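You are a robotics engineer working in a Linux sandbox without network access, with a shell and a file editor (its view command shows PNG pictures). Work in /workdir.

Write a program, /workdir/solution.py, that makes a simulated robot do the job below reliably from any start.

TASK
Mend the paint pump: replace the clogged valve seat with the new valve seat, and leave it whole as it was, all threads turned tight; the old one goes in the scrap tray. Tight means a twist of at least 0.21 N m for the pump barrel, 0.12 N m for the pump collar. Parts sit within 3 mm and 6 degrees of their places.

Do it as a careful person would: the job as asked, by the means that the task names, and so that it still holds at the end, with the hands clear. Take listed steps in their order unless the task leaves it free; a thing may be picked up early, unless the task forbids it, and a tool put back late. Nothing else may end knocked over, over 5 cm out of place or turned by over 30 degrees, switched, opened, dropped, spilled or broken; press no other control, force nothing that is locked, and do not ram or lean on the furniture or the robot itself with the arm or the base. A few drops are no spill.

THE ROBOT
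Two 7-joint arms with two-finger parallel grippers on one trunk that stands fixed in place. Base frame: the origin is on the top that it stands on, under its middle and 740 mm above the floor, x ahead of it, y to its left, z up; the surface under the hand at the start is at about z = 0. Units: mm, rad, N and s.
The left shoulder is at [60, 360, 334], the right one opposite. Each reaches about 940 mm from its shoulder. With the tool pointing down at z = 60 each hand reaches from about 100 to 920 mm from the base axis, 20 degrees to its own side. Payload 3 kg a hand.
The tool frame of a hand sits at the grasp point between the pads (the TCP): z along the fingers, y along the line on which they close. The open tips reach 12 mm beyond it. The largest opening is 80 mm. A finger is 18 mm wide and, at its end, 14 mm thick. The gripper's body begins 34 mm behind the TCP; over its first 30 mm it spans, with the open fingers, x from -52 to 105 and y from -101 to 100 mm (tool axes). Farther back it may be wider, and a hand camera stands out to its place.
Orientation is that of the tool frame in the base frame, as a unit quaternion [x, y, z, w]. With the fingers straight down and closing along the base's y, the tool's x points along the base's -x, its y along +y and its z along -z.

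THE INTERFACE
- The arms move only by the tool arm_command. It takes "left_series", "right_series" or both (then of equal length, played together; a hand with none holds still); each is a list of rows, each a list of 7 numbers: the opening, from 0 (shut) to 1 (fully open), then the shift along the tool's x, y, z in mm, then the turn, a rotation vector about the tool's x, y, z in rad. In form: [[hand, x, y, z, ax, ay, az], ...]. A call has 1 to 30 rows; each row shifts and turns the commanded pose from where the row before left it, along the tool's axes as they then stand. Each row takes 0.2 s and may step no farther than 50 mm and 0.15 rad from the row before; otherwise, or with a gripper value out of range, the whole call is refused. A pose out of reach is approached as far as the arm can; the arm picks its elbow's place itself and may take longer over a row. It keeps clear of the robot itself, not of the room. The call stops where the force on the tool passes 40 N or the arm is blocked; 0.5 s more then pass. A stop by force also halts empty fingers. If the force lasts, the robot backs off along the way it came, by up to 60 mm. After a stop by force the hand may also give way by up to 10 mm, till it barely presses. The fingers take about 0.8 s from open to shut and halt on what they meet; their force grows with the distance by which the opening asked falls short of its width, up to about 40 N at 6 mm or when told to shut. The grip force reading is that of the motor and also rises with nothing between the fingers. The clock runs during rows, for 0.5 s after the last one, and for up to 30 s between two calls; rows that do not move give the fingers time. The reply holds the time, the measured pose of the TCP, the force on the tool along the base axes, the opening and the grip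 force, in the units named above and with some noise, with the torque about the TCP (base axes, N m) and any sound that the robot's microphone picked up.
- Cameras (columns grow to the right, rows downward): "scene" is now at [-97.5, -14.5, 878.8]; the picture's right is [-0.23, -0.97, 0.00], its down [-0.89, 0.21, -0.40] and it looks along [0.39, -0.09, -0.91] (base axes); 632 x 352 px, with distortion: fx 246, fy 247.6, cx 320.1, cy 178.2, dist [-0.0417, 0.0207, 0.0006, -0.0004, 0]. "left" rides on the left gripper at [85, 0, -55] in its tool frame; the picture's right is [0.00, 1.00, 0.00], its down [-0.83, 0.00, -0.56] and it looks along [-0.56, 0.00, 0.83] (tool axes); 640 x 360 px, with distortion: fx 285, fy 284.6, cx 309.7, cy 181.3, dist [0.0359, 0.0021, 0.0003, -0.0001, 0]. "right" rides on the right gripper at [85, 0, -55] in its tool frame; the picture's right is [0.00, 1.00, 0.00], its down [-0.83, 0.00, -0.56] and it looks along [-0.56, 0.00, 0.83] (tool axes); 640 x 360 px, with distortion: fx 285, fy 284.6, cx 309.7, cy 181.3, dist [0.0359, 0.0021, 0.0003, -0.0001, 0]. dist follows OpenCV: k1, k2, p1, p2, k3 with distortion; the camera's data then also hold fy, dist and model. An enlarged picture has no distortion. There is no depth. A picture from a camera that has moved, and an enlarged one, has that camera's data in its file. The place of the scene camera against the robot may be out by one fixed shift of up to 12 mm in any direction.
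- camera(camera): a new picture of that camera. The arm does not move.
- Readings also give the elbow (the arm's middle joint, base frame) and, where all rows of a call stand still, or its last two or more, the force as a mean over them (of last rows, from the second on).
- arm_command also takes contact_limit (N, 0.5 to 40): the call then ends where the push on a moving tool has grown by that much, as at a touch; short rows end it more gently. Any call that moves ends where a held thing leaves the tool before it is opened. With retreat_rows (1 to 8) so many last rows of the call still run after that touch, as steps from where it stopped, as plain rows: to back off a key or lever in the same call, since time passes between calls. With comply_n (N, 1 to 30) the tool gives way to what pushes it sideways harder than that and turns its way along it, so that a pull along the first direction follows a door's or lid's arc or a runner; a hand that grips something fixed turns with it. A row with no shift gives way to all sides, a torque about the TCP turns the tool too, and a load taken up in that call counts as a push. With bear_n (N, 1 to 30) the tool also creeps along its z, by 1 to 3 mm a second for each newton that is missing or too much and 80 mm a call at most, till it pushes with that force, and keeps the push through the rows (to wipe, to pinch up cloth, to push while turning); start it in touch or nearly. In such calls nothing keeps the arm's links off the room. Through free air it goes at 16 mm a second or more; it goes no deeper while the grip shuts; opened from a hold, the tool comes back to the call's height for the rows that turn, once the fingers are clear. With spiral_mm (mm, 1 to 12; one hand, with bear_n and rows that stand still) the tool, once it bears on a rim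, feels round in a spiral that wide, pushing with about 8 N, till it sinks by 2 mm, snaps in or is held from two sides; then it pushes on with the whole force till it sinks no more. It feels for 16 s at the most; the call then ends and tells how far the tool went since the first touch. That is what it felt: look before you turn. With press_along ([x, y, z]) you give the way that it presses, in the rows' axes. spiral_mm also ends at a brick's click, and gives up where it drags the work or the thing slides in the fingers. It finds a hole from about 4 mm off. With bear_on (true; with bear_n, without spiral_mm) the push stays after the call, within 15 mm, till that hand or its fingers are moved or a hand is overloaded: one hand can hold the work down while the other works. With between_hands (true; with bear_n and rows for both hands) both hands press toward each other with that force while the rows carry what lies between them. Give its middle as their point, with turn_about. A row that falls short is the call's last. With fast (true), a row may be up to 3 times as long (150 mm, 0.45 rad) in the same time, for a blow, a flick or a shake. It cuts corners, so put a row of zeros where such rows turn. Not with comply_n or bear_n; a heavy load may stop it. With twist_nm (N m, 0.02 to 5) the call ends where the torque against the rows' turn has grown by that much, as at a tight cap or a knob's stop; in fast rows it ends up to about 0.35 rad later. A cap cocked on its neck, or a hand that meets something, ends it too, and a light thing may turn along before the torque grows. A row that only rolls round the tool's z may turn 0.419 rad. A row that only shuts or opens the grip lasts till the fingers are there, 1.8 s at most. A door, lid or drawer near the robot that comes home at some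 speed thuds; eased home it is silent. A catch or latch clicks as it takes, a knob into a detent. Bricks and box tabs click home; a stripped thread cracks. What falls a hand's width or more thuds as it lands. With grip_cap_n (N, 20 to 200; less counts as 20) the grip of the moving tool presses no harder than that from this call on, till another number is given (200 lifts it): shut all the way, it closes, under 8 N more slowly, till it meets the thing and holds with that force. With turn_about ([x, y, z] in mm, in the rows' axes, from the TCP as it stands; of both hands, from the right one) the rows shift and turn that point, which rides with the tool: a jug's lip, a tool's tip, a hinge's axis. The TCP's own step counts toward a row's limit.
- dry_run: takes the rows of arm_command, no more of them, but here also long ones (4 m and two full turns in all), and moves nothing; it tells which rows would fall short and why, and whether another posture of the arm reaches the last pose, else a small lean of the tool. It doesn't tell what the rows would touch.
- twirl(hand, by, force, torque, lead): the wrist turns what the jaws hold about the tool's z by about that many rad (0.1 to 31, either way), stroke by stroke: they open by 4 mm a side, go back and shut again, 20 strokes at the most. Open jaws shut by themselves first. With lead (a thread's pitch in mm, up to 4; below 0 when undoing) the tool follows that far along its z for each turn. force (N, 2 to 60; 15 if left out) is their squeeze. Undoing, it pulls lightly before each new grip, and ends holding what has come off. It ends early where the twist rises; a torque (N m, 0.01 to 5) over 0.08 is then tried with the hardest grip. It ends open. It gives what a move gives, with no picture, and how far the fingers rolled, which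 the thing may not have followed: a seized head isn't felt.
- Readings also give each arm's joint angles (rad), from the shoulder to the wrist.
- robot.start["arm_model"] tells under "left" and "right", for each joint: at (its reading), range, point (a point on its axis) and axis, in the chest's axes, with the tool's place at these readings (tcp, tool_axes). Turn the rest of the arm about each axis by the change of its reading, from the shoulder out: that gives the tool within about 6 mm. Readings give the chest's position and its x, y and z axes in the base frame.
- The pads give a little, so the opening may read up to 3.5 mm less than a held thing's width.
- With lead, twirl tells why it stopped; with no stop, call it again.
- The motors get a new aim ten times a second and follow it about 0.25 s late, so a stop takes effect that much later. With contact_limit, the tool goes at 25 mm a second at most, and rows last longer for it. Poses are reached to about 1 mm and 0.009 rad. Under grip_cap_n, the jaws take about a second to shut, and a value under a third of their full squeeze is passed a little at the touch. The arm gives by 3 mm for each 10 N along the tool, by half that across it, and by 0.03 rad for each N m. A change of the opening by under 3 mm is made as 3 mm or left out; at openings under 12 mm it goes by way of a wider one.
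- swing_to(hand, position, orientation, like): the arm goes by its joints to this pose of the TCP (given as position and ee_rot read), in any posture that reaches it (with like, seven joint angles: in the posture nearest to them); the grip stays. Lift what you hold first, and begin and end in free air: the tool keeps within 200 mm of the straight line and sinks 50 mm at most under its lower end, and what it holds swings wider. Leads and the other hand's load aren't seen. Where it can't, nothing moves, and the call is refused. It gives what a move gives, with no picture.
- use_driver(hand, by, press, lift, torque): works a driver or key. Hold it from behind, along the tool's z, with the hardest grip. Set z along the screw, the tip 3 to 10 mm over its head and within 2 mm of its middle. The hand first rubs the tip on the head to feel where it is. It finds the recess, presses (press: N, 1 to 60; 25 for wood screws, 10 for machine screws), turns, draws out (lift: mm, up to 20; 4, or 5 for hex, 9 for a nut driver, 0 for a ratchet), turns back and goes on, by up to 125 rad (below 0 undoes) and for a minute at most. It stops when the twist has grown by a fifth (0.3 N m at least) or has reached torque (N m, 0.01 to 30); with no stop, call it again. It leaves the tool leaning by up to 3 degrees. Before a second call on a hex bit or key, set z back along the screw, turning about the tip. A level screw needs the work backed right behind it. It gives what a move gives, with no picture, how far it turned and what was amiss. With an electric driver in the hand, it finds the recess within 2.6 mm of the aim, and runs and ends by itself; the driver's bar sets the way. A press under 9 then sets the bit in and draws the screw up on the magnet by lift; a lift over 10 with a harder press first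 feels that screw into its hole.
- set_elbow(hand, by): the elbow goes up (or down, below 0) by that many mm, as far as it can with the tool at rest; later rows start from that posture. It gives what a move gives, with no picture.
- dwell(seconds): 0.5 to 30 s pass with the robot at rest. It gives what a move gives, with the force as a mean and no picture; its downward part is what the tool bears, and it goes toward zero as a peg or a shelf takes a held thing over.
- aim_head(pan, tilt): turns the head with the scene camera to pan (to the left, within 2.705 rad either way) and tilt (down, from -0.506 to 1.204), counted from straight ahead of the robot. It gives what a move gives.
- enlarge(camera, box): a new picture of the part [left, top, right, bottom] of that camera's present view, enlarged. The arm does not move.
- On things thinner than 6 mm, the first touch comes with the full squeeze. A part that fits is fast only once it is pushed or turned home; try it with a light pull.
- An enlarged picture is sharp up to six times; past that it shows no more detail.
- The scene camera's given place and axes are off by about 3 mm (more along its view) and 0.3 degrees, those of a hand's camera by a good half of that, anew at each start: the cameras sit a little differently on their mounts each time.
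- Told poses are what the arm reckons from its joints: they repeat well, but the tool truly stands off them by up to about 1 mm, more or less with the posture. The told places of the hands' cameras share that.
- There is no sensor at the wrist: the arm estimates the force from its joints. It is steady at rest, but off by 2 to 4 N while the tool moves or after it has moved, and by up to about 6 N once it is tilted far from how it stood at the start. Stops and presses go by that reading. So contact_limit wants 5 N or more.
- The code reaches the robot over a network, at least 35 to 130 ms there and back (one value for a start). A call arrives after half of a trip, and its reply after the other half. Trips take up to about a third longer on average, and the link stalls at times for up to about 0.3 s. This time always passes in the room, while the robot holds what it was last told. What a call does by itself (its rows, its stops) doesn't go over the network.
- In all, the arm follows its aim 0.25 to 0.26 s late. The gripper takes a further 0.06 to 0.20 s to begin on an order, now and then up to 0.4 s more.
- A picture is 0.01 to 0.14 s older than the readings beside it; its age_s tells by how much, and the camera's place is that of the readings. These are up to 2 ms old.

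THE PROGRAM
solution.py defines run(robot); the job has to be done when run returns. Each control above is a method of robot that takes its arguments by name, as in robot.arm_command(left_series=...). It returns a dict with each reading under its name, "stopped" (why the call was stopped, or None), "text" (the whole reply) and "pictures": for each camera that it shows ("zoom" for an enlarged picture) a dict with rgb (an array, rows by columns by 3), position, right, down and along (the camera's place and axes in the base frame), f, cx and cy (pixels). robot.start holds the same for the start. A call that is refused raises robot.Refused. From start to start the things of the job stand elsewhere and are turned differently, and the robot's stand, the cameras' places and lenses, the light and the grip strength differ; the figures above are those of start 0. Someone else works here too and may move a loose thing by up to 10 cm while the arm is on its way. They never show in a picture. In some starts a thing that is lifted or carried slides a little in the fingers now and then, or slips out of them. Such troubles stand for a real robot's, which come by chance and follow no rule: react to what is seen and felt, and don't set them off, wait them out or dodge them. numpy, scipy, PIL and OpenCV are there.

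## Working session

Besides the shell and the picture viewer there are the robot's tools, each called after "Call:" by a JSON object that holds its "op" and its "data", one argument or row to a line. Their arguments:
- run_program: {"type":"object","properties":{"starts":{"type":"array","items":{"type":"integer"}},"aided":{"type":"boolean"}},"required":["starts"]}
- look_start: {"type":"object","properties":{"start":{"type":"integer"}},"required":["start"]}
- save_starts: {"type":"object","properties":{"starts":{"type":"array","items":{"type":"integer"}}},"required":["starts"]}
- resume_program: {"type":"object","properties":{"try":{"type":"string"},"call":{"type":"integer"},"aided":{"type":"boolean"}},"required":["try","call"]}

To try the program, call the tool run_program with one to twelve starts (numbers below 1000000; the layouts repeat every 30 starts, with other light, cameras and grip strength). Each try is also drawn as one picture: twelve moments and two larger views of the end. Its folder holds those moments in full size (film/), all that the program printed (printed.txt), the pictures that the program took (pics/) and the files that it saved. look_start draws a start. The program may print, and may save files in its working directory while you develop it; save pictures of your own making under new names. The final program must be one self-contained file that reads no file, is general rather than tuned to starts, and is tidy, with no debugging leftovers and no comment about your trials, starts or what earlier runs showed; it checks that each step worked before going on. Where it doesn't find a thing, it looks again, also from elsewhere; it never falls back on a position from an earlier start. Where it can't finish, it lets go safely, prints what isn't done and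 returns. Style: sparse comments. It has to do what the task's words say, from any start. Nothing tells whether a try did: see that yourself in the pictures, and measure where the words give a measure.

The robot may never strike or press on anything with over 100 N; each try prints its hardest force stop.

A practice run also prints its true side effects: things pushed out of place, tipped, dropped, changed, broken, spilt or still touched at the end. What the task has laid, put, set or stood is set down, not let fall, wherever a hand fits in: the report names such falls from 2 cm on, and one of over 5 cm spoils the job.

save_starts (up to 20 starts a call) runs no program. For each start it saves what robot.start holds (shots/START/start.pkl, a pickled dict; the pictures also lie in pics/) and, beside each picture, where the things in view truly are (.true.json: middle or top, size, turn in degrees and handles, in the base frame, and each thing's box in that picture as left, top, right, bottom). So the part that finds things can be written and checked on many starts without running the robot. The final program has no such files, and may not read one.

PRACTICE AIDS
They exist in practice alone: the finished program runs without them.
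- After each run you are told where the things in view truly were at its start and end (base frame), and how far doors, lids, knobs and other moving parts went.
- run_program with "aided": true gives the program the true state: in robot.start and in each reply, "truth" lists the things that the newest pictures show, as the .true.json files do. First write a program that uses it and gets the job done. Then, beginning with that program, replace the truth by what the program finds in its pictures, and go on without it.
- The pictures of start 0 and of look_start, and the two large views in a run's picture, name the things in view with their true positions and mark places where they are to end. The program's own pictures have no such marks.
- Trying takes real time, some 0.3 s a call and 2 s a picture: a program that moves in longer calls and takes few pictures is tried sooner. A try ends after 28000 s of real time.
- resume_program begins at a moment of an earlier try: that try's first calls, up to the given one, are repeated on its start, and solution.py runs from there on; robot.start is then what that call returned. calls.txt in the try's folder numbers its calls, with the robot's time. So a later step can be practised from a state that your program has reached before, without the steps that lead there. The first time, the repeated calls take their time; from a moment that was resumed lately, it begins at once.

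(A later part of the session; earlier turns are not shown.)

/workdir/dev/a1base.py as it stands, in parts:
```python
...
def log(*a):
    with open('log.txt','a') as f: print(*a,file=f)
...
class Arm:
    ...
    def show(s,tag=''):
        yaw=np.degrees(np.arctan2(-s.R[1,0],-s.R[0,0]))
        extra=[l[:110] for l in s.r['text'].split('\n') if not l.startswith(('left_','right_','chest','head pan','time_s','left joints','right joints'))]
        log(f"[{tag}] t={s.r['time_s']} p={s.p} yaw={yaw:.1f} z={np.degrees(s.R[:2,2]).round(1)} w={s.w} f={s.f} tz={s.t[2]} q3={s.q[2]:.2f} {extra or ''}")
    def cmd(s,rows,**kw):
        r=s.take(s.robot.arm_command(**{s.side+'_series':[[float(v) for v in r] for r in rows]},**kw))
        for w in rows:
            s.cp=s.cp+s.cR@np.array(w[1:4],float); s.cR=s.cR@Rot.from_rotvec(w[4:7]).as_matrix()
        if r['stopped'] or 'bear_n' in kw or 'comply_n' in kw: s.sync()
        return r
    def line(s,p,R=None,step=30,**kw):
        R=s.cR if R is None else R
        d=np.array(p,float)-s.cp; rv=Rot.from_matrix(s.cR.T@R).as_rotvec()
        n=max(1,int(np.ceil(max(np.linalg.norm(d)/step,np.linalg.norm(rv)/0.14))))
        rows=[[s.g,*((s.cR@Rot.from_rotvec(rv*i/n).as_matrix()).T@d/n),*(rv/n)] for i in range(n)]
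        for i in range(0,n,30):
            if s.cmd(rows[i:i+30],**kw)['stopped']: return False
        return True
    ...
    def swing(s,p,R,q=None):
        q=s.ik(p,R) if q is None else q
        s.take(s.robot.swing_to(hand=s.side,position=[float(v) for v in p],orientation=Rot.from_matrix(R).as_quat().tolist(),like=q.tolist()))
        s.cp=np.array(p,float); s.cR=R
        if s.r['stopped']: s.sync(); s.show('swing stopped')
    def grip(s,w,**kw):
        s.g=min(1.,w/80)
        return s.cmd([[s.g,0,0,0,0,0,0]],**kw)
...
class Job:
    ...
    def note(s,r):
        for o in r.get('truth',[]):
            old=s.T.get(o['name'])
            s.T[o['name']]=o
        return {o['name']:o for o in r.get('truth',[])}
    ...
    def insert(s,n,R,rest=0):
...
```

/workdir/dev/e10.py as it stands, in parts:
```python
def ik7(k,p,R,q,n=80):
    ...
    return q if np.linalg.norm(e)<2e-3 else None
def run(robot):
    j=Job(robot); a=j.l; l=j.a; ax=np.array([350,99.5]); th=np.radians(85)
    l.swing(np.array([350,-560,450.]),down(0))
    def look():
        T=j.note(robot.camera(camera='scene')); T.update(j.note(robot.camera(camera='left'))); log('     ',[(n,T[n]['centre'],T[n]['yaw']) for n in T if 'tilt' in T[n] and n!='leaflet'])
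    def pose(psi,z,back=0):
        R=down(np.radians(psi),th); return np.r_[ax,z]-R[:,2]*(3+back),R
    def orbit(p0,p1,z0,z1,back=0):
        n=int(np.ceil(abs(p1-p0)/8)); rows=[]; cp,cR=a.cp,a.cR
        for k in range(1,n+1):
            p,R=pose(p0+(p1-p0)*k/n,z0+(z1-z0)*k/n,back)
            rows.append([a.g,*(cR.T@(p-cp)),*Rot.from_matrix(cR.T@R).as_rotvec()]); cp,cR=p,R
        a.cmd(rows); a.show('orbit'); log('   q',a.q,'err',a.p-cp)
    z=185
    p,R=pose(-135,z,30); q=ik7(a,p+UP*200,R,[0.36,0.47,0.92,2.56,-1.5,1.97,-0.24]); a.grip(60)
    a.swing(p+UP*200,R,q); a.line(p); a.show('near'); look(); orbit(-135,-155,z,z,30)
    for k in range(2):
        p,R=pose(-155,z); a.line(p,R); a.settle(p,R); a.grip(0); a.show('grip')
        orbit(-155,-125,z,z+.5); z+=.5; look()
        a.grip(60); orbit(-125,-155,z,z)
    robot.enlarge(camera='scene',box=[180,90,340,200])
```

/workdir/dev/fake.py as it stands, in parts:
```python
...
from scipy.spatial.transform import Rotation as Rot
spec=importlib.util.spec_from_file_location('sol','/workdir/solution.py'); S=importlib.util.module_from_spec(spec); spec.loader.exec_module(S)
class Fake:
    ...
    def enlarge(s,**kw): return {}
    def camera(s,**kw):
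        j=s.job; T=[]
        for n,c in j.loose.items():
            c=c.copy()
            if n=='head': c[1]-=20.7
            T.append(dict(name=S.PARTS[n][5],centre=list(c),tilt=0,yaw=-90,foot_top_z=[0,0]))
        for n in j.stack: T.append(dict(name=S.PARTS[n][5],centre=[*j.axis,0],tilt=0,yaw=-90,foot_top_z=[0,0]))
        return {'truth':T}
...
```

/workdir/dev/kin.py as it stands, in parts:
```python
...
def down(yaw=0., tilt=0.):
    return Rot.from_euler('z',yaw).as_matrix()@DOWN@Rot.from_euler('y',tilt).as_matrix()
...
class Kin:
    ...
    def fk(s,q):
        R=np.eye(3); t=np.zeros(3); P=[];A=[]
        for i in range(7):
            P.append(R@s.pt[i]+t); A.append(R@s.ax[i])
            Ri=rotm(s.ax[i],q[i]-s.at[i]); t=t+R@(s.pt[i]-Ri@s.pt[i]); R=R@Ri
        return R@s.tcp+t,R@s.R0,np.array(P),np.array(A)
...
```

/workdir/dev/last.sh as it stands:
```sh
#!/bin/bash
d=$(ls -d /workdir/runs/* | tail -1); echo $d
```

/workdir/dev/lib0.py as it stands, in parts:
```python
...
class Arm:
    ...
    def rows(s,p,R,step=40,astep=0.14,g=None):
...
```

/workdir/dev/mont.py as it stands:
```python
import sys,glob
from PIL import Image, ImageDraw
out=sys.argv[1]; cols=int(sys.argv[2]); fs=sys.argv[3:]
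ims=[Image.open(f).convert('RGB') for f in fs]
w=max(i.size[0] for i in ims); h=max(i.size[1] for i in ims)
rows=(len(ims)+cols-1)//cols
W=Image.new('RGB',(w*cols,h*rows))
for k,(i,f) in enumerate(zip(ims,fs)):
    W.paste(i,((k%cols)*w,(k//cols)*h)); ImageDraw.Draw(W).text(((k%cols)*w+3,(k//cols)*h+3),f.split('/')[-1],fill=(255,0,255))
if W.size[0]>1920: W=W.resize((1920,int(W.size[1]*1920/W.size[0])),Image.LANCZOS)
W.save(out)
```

View /tmp/m1.png

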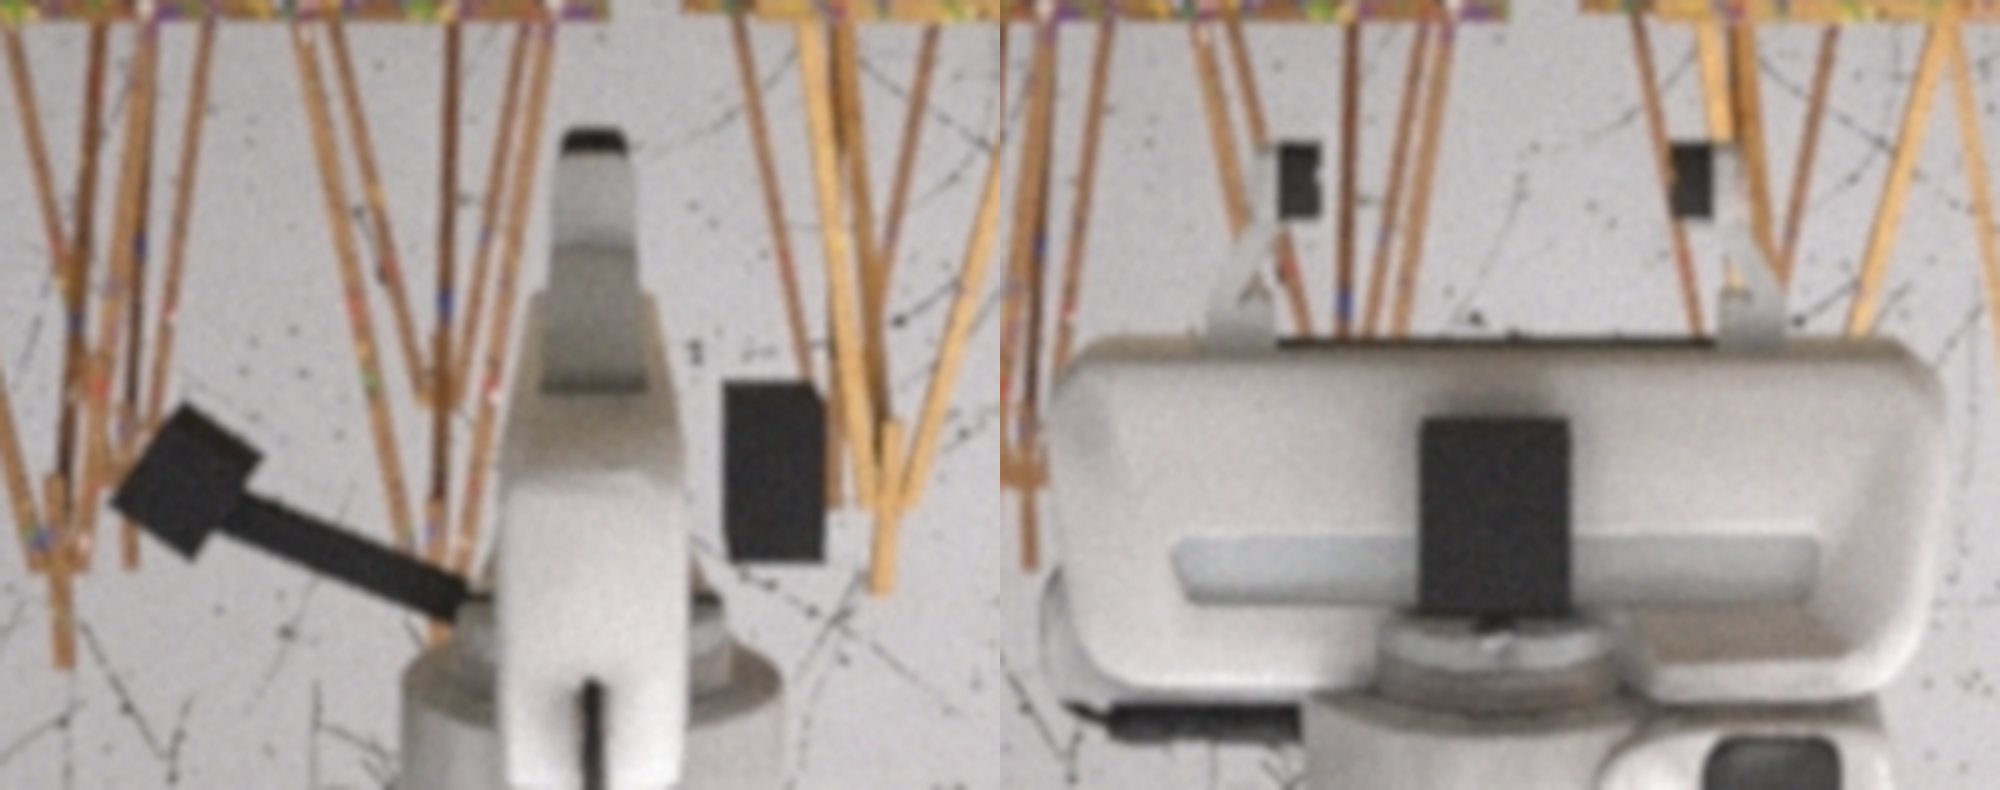

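View /workdir/runs/016_start0/film.png

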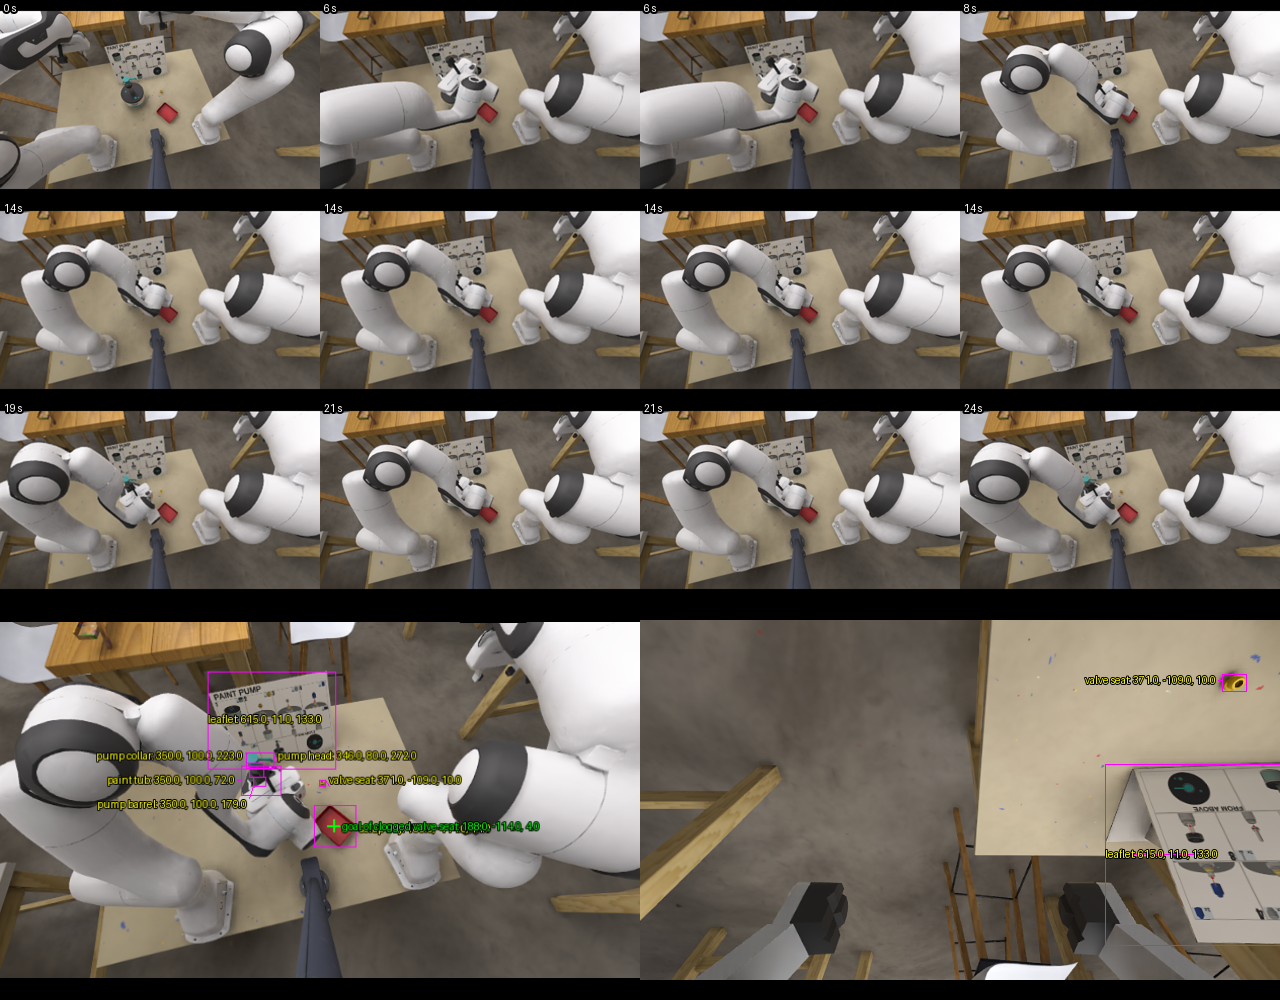

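```bash
cd /workdir; cat > /tmp/tri.py <<'E'
import json,numpy as np
np.set_printoptions(precision=1,suppress=True)
def ray(f,u,v):
    c=json.load(open(f)); d=np.array(c['along'])+np.array(c['right'])*(u-c['cx'])/c['f']+np.array(c['down'])*(v-c['cy'])/c['f']
    return np.array(c['position']),d
def at(f,u,v,z):
    o,d=ray(f,u,v); return o+d*(z-o[2])/d[2]
f='runs/003_start0/pics/005_zoom.json'
for u,v,z in ((103,87,265),(492,14,265),(520,268,0),(201,338,0)): print(at(f,u,v,z))
f='shots/0/pics/000_scene.json'
import cv2
c=json.load(open(f)); print(c)
K=np.array([[c['f'],0,c['cx']],[0,c['fy'],c['cy']],[0,0,1]])
def at2(u,v,z):
    x,y=cv2.undistortPoints(np.array([[[u,v]]],float),K,np.array(c['dist']))[0,0]
    d=np.array(c['along'])+np.array(c['right'])*x+np.array(c['down'])*y; o=np.array(c['position']); return o+d*(z-o[2])/d[2]
for u,v in ((95,342),(454,252),(379,75),(128,128),(110,225),(311,258),(296,258),(327,258),(180,318),(232,305)): print(u,v,at2(u,v,0))
E
python /tmp/tri.py; python dev/mont.py /tmp/m1.png 3 shots/{1,2,4,6,10,14,16,17,19}/pics/000_scene.png
```

```text
[646.3 214.2 265. ]
[ 659.8 -200.4  265. ]
[ 515.3 -206.4    0. ]
[503.2 210.8   0. ]
{'position': [-97.5, -14.5, 878.8], 'right': [-0.2271, -0.9739, 0.0], 'down': [-0.8907, 0.2077, -0.4044], 'along': [0.3939, -0.0919, -0.9146], 'f': 246.0, 'cx': 320.1, 'cy': 178.2, 'fy': 247.6, 'dist': [-0.0417, 0.0207, 0.0006, -0.0004, 0], 'model': 'radial', 'age_s': 0.14}
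95 342 [-92.8 692.2   0. ]
454 252 [ -97.7 -494.8    0. ]
379 75 [ 745.3 -504.2    0. ]
128 128 [705.  661.9   0. ]
110 225 [274.8 690.2   0. ]
311 258 [-1.5 -4.9  0. ]
296 258 [10.1 45.2  0. ]
327 258 [-13.9 -58.4   0. ]
180 318 [-86.8 438.8   0. ]
232 305 [-86.1 273.8   0. ]
```

View /tmp/m1.png

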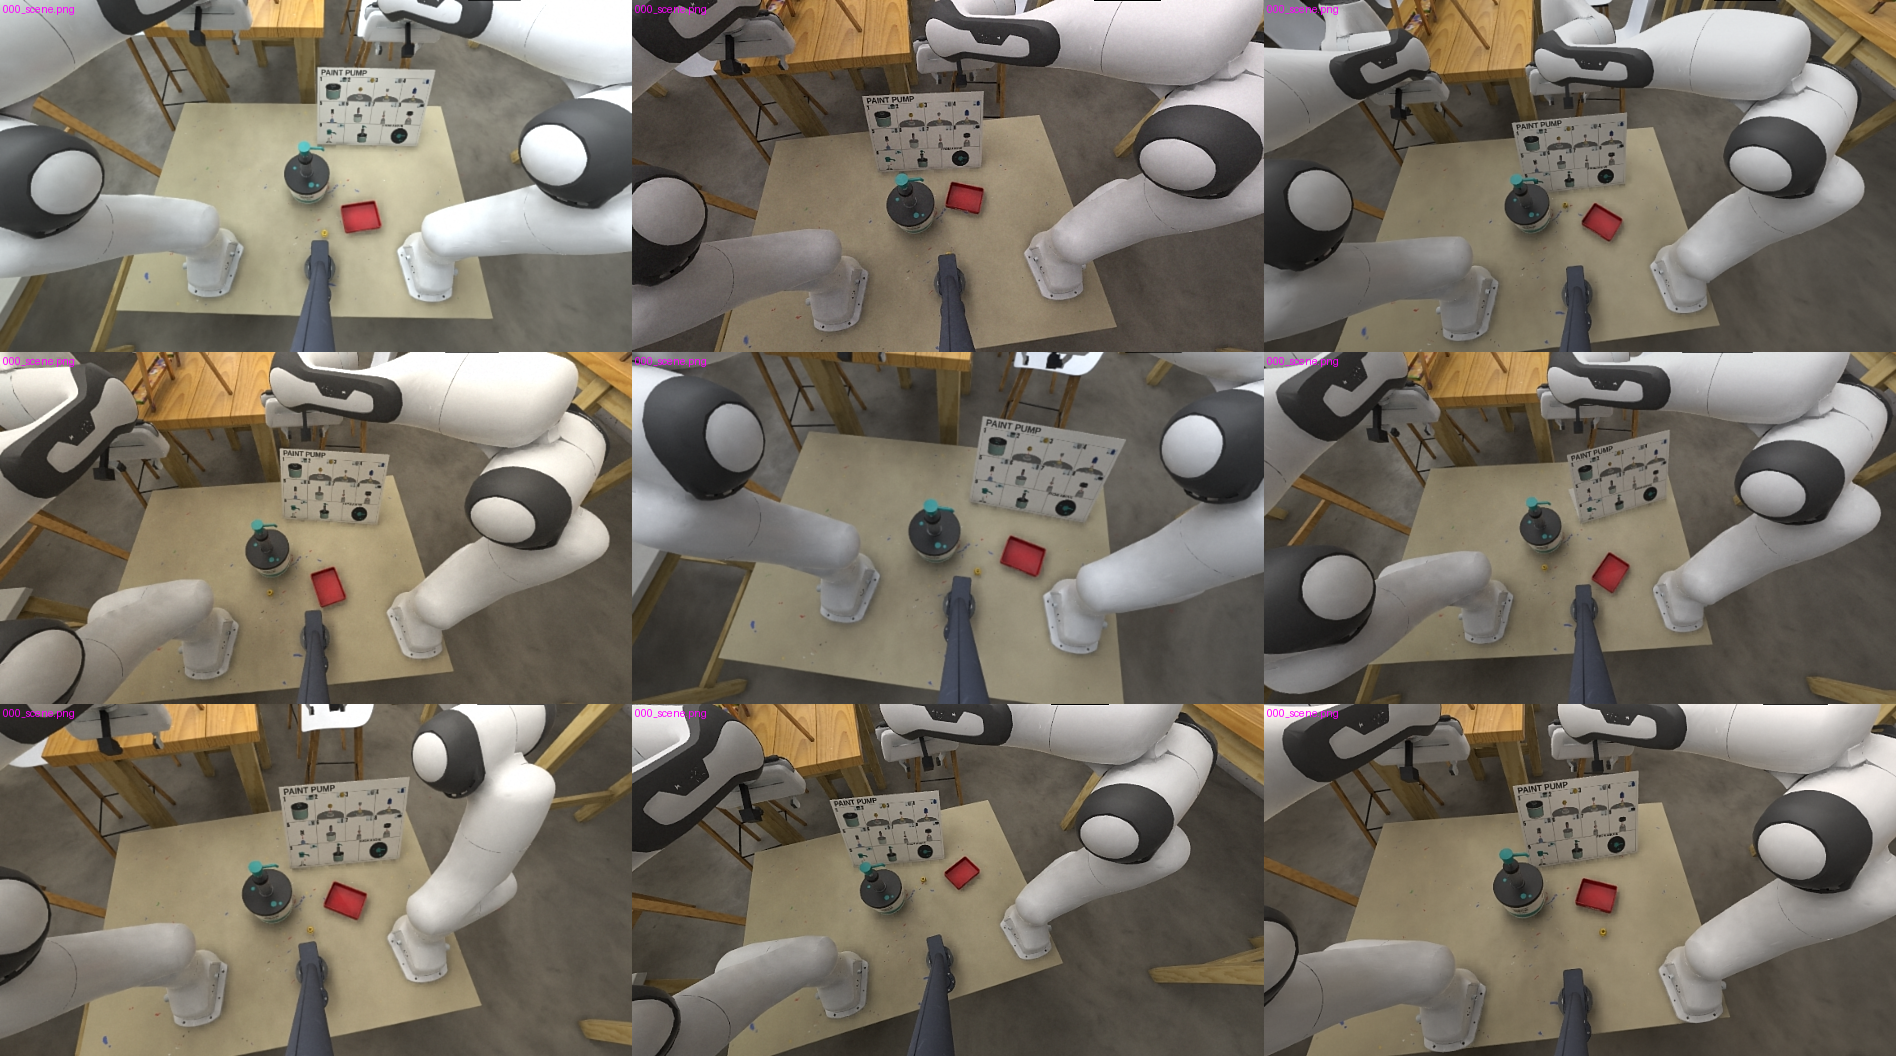

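```bash
cd /workdir; cat > /tmp/orb.py <<'E'
import sys; sys.path.insert(0,'dev')
from kin import *
st=pickle.load(open('/workdir/shots/0/start.pkl','rb'))
def ik(k,p,R,q,n=40,w=0.):
    q=np.array(q,float); mid=k.rng.mean(1); half=(k.rng[:,1]-k.rng[:,0])/2
    for it in range(n):
        t,Q,P,A=k.fk(q)
        e=np.r_[(p-t)/300,Rot.from_matrix(R@Q.T).as_rotvec()]
        if w==0 and np.linalg.norm(e)<3e-4: break
        J=np.vstack([np.cross(A,t-P).T/300,A.T]); Ji=J.T@np.linalg.inv(J@J.T+1e-4*np.eye(6))
        u=(q-mid)/half
        d=Ji@e+(np.eye(7)-Ji@J)@(-w*u**5)*(it<n-8)
        q+=d*min(1,0.4/np.abs(d).max())
    return q if np.linalg.norm(e)<2e-3 else None
th=np.radians(float(sys.argv[1]))
for side in ('left','right'):
  k=Kin(st,side)
  for ax in ((200,150),(250,150),(350,100),(300,150),(250,50),(350,50)):
    az=np.degrees(np.arctan2(*(np.array(ax)-k.pt[0,:2])[::-1]))
    for name,off in (('far',0),('own',180),('s+',90),('s-',-90)):
        psi0=az+off; R=down(np.radians(psi0),th); sg=k.ax[0,2]
        q0=None
        for q7 in (0,-3,2,-1.5):
          for q5 in (0,1.2,-1.2):
            q=ik(k,np.r_[ax,198],R,[sg*np.radians(az),0.3,0,2.2,q5,1.,q7+(k.rng[6].mean()+0.785)],w=0.3)
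            if q is not None and np.minimum(q-k.rng[:,0],k.rng[:,1]-q).min()>0.15: q0=q; break
          if q0 is not None: break
        if q0 is None: print(side,ax,name,'-'); continue
        lim=[]
        for sgn in (-1,1):
            q=q0; last=psi0
            for d in range(5,200,5):
                q=ik(k,np.r_[ax,198],down(np.radians(psi0+sgn*d),th),q)
                if q is None or np.minimum(q-k.rng[:,0],k.rng[:,1]-q).min()<0.15 or q[3]<0.8: break
                last=psi0+sgn*d
            lim.append(round(last))
        print(side,ax,name,round(psi0),lim,q0)
print(Kin(st,'right').rng)
E
python /tmp/orb.py 65
```

```text
left (200, 150) far -56 [-146, 34] [ 0.96  0.12  0.02  2.43 -0.    1.73  0.  ]
left (200, 150) own -
left (200, 150) s+ 34 [-146, 34] [ 0.53 -0.21 -0.16  2.87  0.83  1.42  0.41]
left (200, 150) s- -146 [-146, 34] [ 1.33 -0.22  0.27  2.87 -0.81  1.4  -0.43]
left (250, 150) far -48 [-148, 52] [ 0.83  0.19  0.01  2.32 -0.    1.76  0.  ]
left (250, 150) own -
left (250, 150) s+ 42 [-143, 52] [ 0.44 -0.14 -0.16  2.79  0.88  1.41  0.43]
left (250, 150) s- -138 [-148, 47] [ 1.17 -0.14  0.22  2.79 -0.87  1.4  -0.43]
left (350, 100) far -42 [-177, 93] [ 0.73  0.45  0.    1.91 -0.    1.91  0.  ]
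left (350, 100) own -
left (350, 100) s+ 48 [-147, 93] [ 0.43  0.09 -0.12  2.51  1.    1.41  0.5 ]
left (350, 100) s- -132 [-177, 63] [ 1.01  0.09  0.15  2.51 -1.    1.41 -0.49]
left (300, 150) far -41 [-151, 69] [ 0.72  0.28  0.    2.19 -0.    1.8   0.  ]
left (300, 150) own -
left (300, 150) s+ 49 [-146, 69] [ 0.37 -0.06 -0.15  2.7   0.93  1.4   0.45]
left (300, 150) s- -131 [-151, 64] [ 1.03 -0.06  0.19  2.7  -0.93  1.4  -0.45]
left (250, 50) far -58 [-178, 62] [ 1.    0.39  0.02  2.02 -0.    1.87  0.01]
left (250, 50) own -
left (250, 50) s+ 32 [-163, 62] [ 0.71  0.04 -0.13  2.58  0.98  1.4   0.48]
left (250, 50) s- -148 [-178, 47] [ 1.25  0.04  0.22  2.58 -0.98  1.41 -0.47]
left (350, 50) far -47 [-212, 118] [ 0.81  0.55  0.01  1.76 -0.    1.97  0.  ]
left (350, 50) own -
left (350, 50) s+ 43 [-152, 118] [ 0.53  0.17 -0.11  2.4   1.03  1.41  0.53]
left (350, 50) s- -137 [-212, 58] [ 1.07  0.17  0.14  2.4  -1.03  1.42 -0.52]
right (200, 150) far 75 [-90, 240] [ 1.27  0.91  0.05  1.13 -0.02  2.24  0.02]
right (200, 150) own -
right (200, 150) s+ 165 [-30, 240] [ 1.42  0.4   0.22  2.07 -1.11  1.48 -0.62]
right (200, 150) s- -15 [-90, 180] [ 1.02  0.39 -0.04  2.07  1.07  1.43  0.64]
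right (250, 150) far 70 [-95, 235] [ 1.2   0.99  0.03  0.99 -0.02  2.3   0.01]
right (250, 150) own -
right (250, 150) s+ 160 [-35, 235] [ 1.37  0.43  0.17  2.02 -1.11  1.48 -0.65]
right (250, 150) s- -20 [-95, 175] [ 0.95  0.42 -0.05  2.02  1.07  1.44  0.66]
right (350, 100) far 58 [-107, 223] [ 1.    0.98  0.01  0.99 -0.01  2.3   0.  ]
right (350, 100) own -
right (350, 100) s+ 148 [-47, 223] [ 1.22  0.42  0.11  2.02 -1.09  1.46 -0.65]
right (350, 100) s- -32 [-107, 163] [ 0.75  0.42 -0.06  2.02  1.08  1.44  0.66]
right (300, 150) far 65 [65, 65] [ 1.12  1.15  0.02  0.69 -0.01  2.44  0.01]
right (300, 150) own -
right (300, 150) s+ 155 [80, 230] [ 1.31  0.47  0.14  1.95 -1.1   1.48 -0.67]
right (300, 150) s- -25 [-100, 50] [ 0.87  0.47 -0.05  1.95  1.08  1.45  0.69]
right (250, 50) far 65 [-100, 230] [ 1.11  0.62  0.03  1.62 -0.01  2.03  0.01]
right (250, 50) own -
right (250, 50) s+ 155 [-40, 230] [ 1.31  0.23  0.2   2.32 -1.06  1.44 -0.55]
right (250, 50) s- -25 [-100, 170] [ 0.85  0.22 -0.08  2.32  1.04  1.42  0.55]
right (350, 50) far 55 [-110, 220] [ 0.95  0.79  0.01  1.33 -0.    2.15  0.  ]
right (350, 50) own -
right (350, 50) s+ 145 [-50, 220] [ 1.18  0.33  0.12  2.16 -1.07  1.44 -0.6 ]
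right (350, 50) s- -35 [-110, 160] [ 0.69  0.33 -0.07  2.16  1.06  1.43  0.61]
[[-2.86  2.86]
 [-1.73  1.73]
 [-2.86  2.86]
 [ 0.1   3.04]
 [-2.86  2.86]
 [-0.58  3.12]
 [-3.65  2.08]]
```

```bash
cd /workdir; python - <<'E'
s=open('dev/e10.py').read(); s=s[:s.index('def run(robot)')]
s+='''
def run(robot):
    j=Job(robot); a=j.l; l=j.a; ax=np.array([350,99.7]); th=np.radians(65)
    l.swing(np.array([350,-560,450.]),down(0))
    def look(zoom=False):
        T=j.note(robot.camera(camera='left')); log('     ',[(n,T[n]['centre'],T[n]['yaw'],T[n]['tilt']) for n in T if 'tilt' in T[n] and n!='leaflet'])
        if zoom: robot.enlarge(camera='left',box=[160,60,480,240])
    def pose(psi,z,back=0,ax=ax):
        R=down(np.radians(psi),th); return np.r_[ax,z]-R[:,2]*(3+back),R
    def orbit(p0,p1,z0,z1,back=0,**kw):
        n=int(np.ceil(abs(p1-p0)/8.4)); rows=[]; cp,cR=a.cp,a.cR
        for k in range(1,n+1):
            p,R=pose(p0+(p1-p0)*k/n,z0+(z1-z0)*k/n,back)
            rows.append([a.g,*(cR.T@(p-cp)),*Rot.from_matrix(cR.T@R).as_rotvec()]); cp,cR=p,R
        a.cmd(rows,**kw); a.show('orbit'); log('   q',a.q,'err',a.p-cp)
    z=198; A,B=-140,-10; S=(B-A)/360*3
    p,R=pose(-40,z,50); q=ik7(a,p+UP*150,R,[0.73,0.45,0,1.91,0,1.91,0]); a.grip(56)
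    a.swing(p+UP*150,R,q); a.line(p); a.show('near'); look(True)
    a.line(*pose(-40,z)); orbit(-40,A,z,z)
    for k in range(14):
        p,R=pose(A,z); a.line(p,R); a.grip(0); a.show('grip')
        orbit(A,B,z,z+S); look(k%4==0)
        if k>=7:
            z0=a.p[2]; a.line(a.cp+UP*3,step=1.5); a.show('pull')
            if a.p[2]-z0>2 and a.f[2]>-5: break
            a.line(a.cp-UP*3)
        a.grip(56); orbit(B,A,z+S,z)
    zt=z+S; look(True)
    a.line(pose(B,zt+30)[0],step=8); a.show('lift'); look(True)
    a.line(pose(B,zt+72)[0],step=8); a.show('lift'); look(True)
    c=np.array([380,330.]); foot=144.
    a.line(pose(B,zt+72,0,c)[0]); a.line(pose(B,zt-foot+8,0,c)[0]); a.line(pose(B,zt-foot-6,0,c)[0],step=1.5,contact_limit=6); a.show('parked'); look(True)
    zp=a.p[2]-pose(B,0)[0][2]
    a.grip(56); a.line(pose(B,zp,60,c)[0]); look(True); robot.enlarge(camera='scene',box=[130,60,330,200])
'''
open('dev/e11.py','w').write(s)
open('/workdir/solution.py','w').write(open('dev/a1base.py').read()+s)
E
```

```text
(no output)
```

Call:
{"op": "run_program", "data": {
  "starts": [0],
  "aided": true
}}

```text
start 0: the program ran to its end; ended at 129 s after 84 calls; force stops 0; side effects: none; picture: runs/017_start0/film.png
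truly, at the start (base frame, mm): valve seat middle [371.0, -109.0, 10.0], turned 58.0 degrees; pump barrel middle [350.0, 100.0, 178.0], turned -90.0 degrees; pump collar middle [350.0, 100.0, 222.0], turned -90.0 degrees; pump head middle [350.0, 79.0, 270.0], turned -90.0 degrees; pump scrap top [188.0, -114.0, 4.0], turned -144.0 degrees; leaflet middle [615.0, 11.0, 133.0], turned -88.0 degrees; paint tub middle [350.0, 100.0, 72.0], turned -90.0 degrees
truly, at the end (base frame, mm): valve seat middle [371.0, -109.0, 10.0], turned 58.0 degrees; poppet cage middle [347.0, 108.0, 165.0], turned -82.0 degrees; spring middle [347.0, 108.0, 189.0], turned -82.0 degrees; pump barrel middle [377.0, 338.0, 46.0], turned 0.0 degrees; pump collar middle [377.0, 338.0, 90.0], turned 0.0 degrees; pump head middle [379.0, 318.0, 112.0], turned -87.0 degrees; pump scrap top [188.0, -114.0, 4.0], turned -144.0 degrees; paint tub middle [348.0, 108.0, 72.0], turned -82.0 degrees; leaflet middle [615.0, 11.0, 133.0], turned -88.0 degrees
```

```bash
cd /workdir; d=$(sh dev/last.sh); cut -c1-330 $d/log.txt | awk 'NR<16 || NR>62'; tail -3 $d/calls.txt; python dev/mont.py /tmp/m1.png 3 $d/pics/*zoom.png
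```

```text
[near] t=7.8 p=[386.6  69.1 220.4] yaw=-39.7 z=[-39.9  33.4] w=56.1 f=[ 1.9  0.6 -1.8] tz=0.25 q3=0.04 
      [('valve seat', [371.0, -109.0, 10.0], 58.0, 0), ('pump plunger', [350.0, 100.0, 236.0], -95.0, 0), ('pump barrel', [350.0, 100.0, 178.0], -90.0, 0), ('pump collar', [350.0, 100.0, 222.0], -90.0, 0), ('pump head', [347.0, 79.0, 268.0], -97.0, 6), ('paint tub', [350.0, 100.0, 72.0], -90.0, 0), ('scrap tray', [188.0, -114.0,
[orbit] t=12.0 p=[347.5  97.2 198.8] yaw=-140.3 z=[39.7 33.4] w=56.1 f=[-0.6  0.1 -0.5] tz=-0.07 q3=0.30 
   q [ 0.87  0.04  0.3   2.58 -1.11  1.35 -0.51] err [-0.42 -0.75 -0.47]
[grip] t=14.5 p=[347.5  97.6 198.9] yaw=-139.8 z=[39.6 33.6] w=37.5 f=[-0.6 -0.4 -0.8] tz=0.15 q3=0.30 
[orbit] t=18.4 p=[353.5  99.9 200.2] yaw=-10.4 z=[-51.1   8.9] w=37.5 f=[ 5.9  5.4 -0.9] tz=0.1 q3=-0.04 
   q [ 0.58  0.4  -0.04  2.    0.35  1.84  0.24] err [ 0.82  0.67 -0.15]
      [('valve seat', [371.0, -109.0, 10.0], 58.0, 0), ('pump plunger', [349.0, 101.0, 236.0], -94.0, 0), ('pump barrel', [349.0, 100.0, 179.0], 39.0, 0), ('pump collar', [349.0, 100.0, 223.0], 39.0, 0), ('pump head', [347.0, 79.0, 268.0], -96.0, 6), ('paint tub', [349.0, 101.0, 72.0], -89.0, 0), ('scrap tray', [188.0, -114.0, 1
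[orbit] t=23.8 p=[347.2  98.3 199.5] yaw=-140.2 z=[39.8 33.4] w=55.5 f=[-2.5 -0.6 -0.3] tz=-0.11 q3=0.31 
   q [ 0.86  0.04  0.31  2.58 -1.11  1.34 -0.51] err [-0.72  0.35  0.23]
[grip] t=26.4 p=[347.1  98.4 199.5] yaw=-139.8 z=[39.6 33.6] w=38.1 f=[-2.4 -0.4 -0.1] tz=-0.13 q3=0.31 
[orbit] t=30.2 p=[353.5 100.  200.5] yaw=-10.3 z=[-51.1   8.9] w=38.1 f=[ 6.   0.1 -4.2] tz=0.07 q3=-0.03 
   q [ 0.56  0.4  -0.03  2.    0.35  1.83  0.24] err [0.82 0.77 0.15]
      [('valve seat', [371.0, -109.0, 10.0], 58.0, 0), ('pump plunger', [349.0, 101.0, 236.0], -94.0, 0), ('pump barrel', [349.0, 101.0, 180.0], 169.0, 0), ('pump collar', [349.0, 101.0, 225.0], 169.0, 0), ('pump head', [347.0, 79.0, 268.0], -96.0, 6), ('paint tub', [349.0, 101.0, 72.0], -89.0, 0), ('scrap tray', [188.0, -114.0,
[orbit] t=35.8 p=[346.7  99.6 200.9] yaw=-140.0 z=[39.7 33.4] w=56.1 f=[-1.2 -1.5  0.4] tz=0.07 q3=0.32 
      [('valve seat', [371.0, -109.0, 10.0], 58.0, 0), ('pump barrel', [346.0, 107.0, 260.0], 0.0, 1), ('pump collar', [345.0, 107.0, 305.0], 0.0, 1), ('pump head', [347.0, 87.0, 326.0], -88.0, 3), ('paint tub', [348.0, 108.0, 72.0], -82.0, 0), ('scrap tray', [188.0, -114.0, 14.0], -144.0, 0)]
[parked] t=126.1 p=[380.7 336.9  64.9] yaw=-10.1 z=[-51.2   9.1] w=37.5 f=[ 2.5  0.7 -0.8] tz=0.17 q3=-0.09 ['stopped in row 7 (left hand): the force on the tool changed by as much as was asked; the commanded pose now li']
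      [('valve seat', [371.0, -109.0, 10.0], 58.0, 0), ('pump barrel', [376.0, 338.0, 46.0], 0.0, 1), ('pump collar', [375.0, 338.0, 91.0], 0.0, 1), ('pump head', [376.0, 317.0, 112.0], -88.0, 3), ('paint tub', [348.0, 108.0, 72.0], -82.0, 0)]
      [('valve seat', [371.0, -109.0, 10.0], 58.0, 0), ('pump barrel', [377.0, 338.0, 46.0], 0.0, 0), ('pump collar', [377.0, 338.0, 90.0], 0.0, 0), ('pump head', [379.0, 318.0, 112.0], -87.0, 3), ('paint tub', [348.0, 108.0, 72.0], -82.0, 0)]
82 128.6 s camera
83 128.7 s enlarge
84 128.8 s enlarge
```

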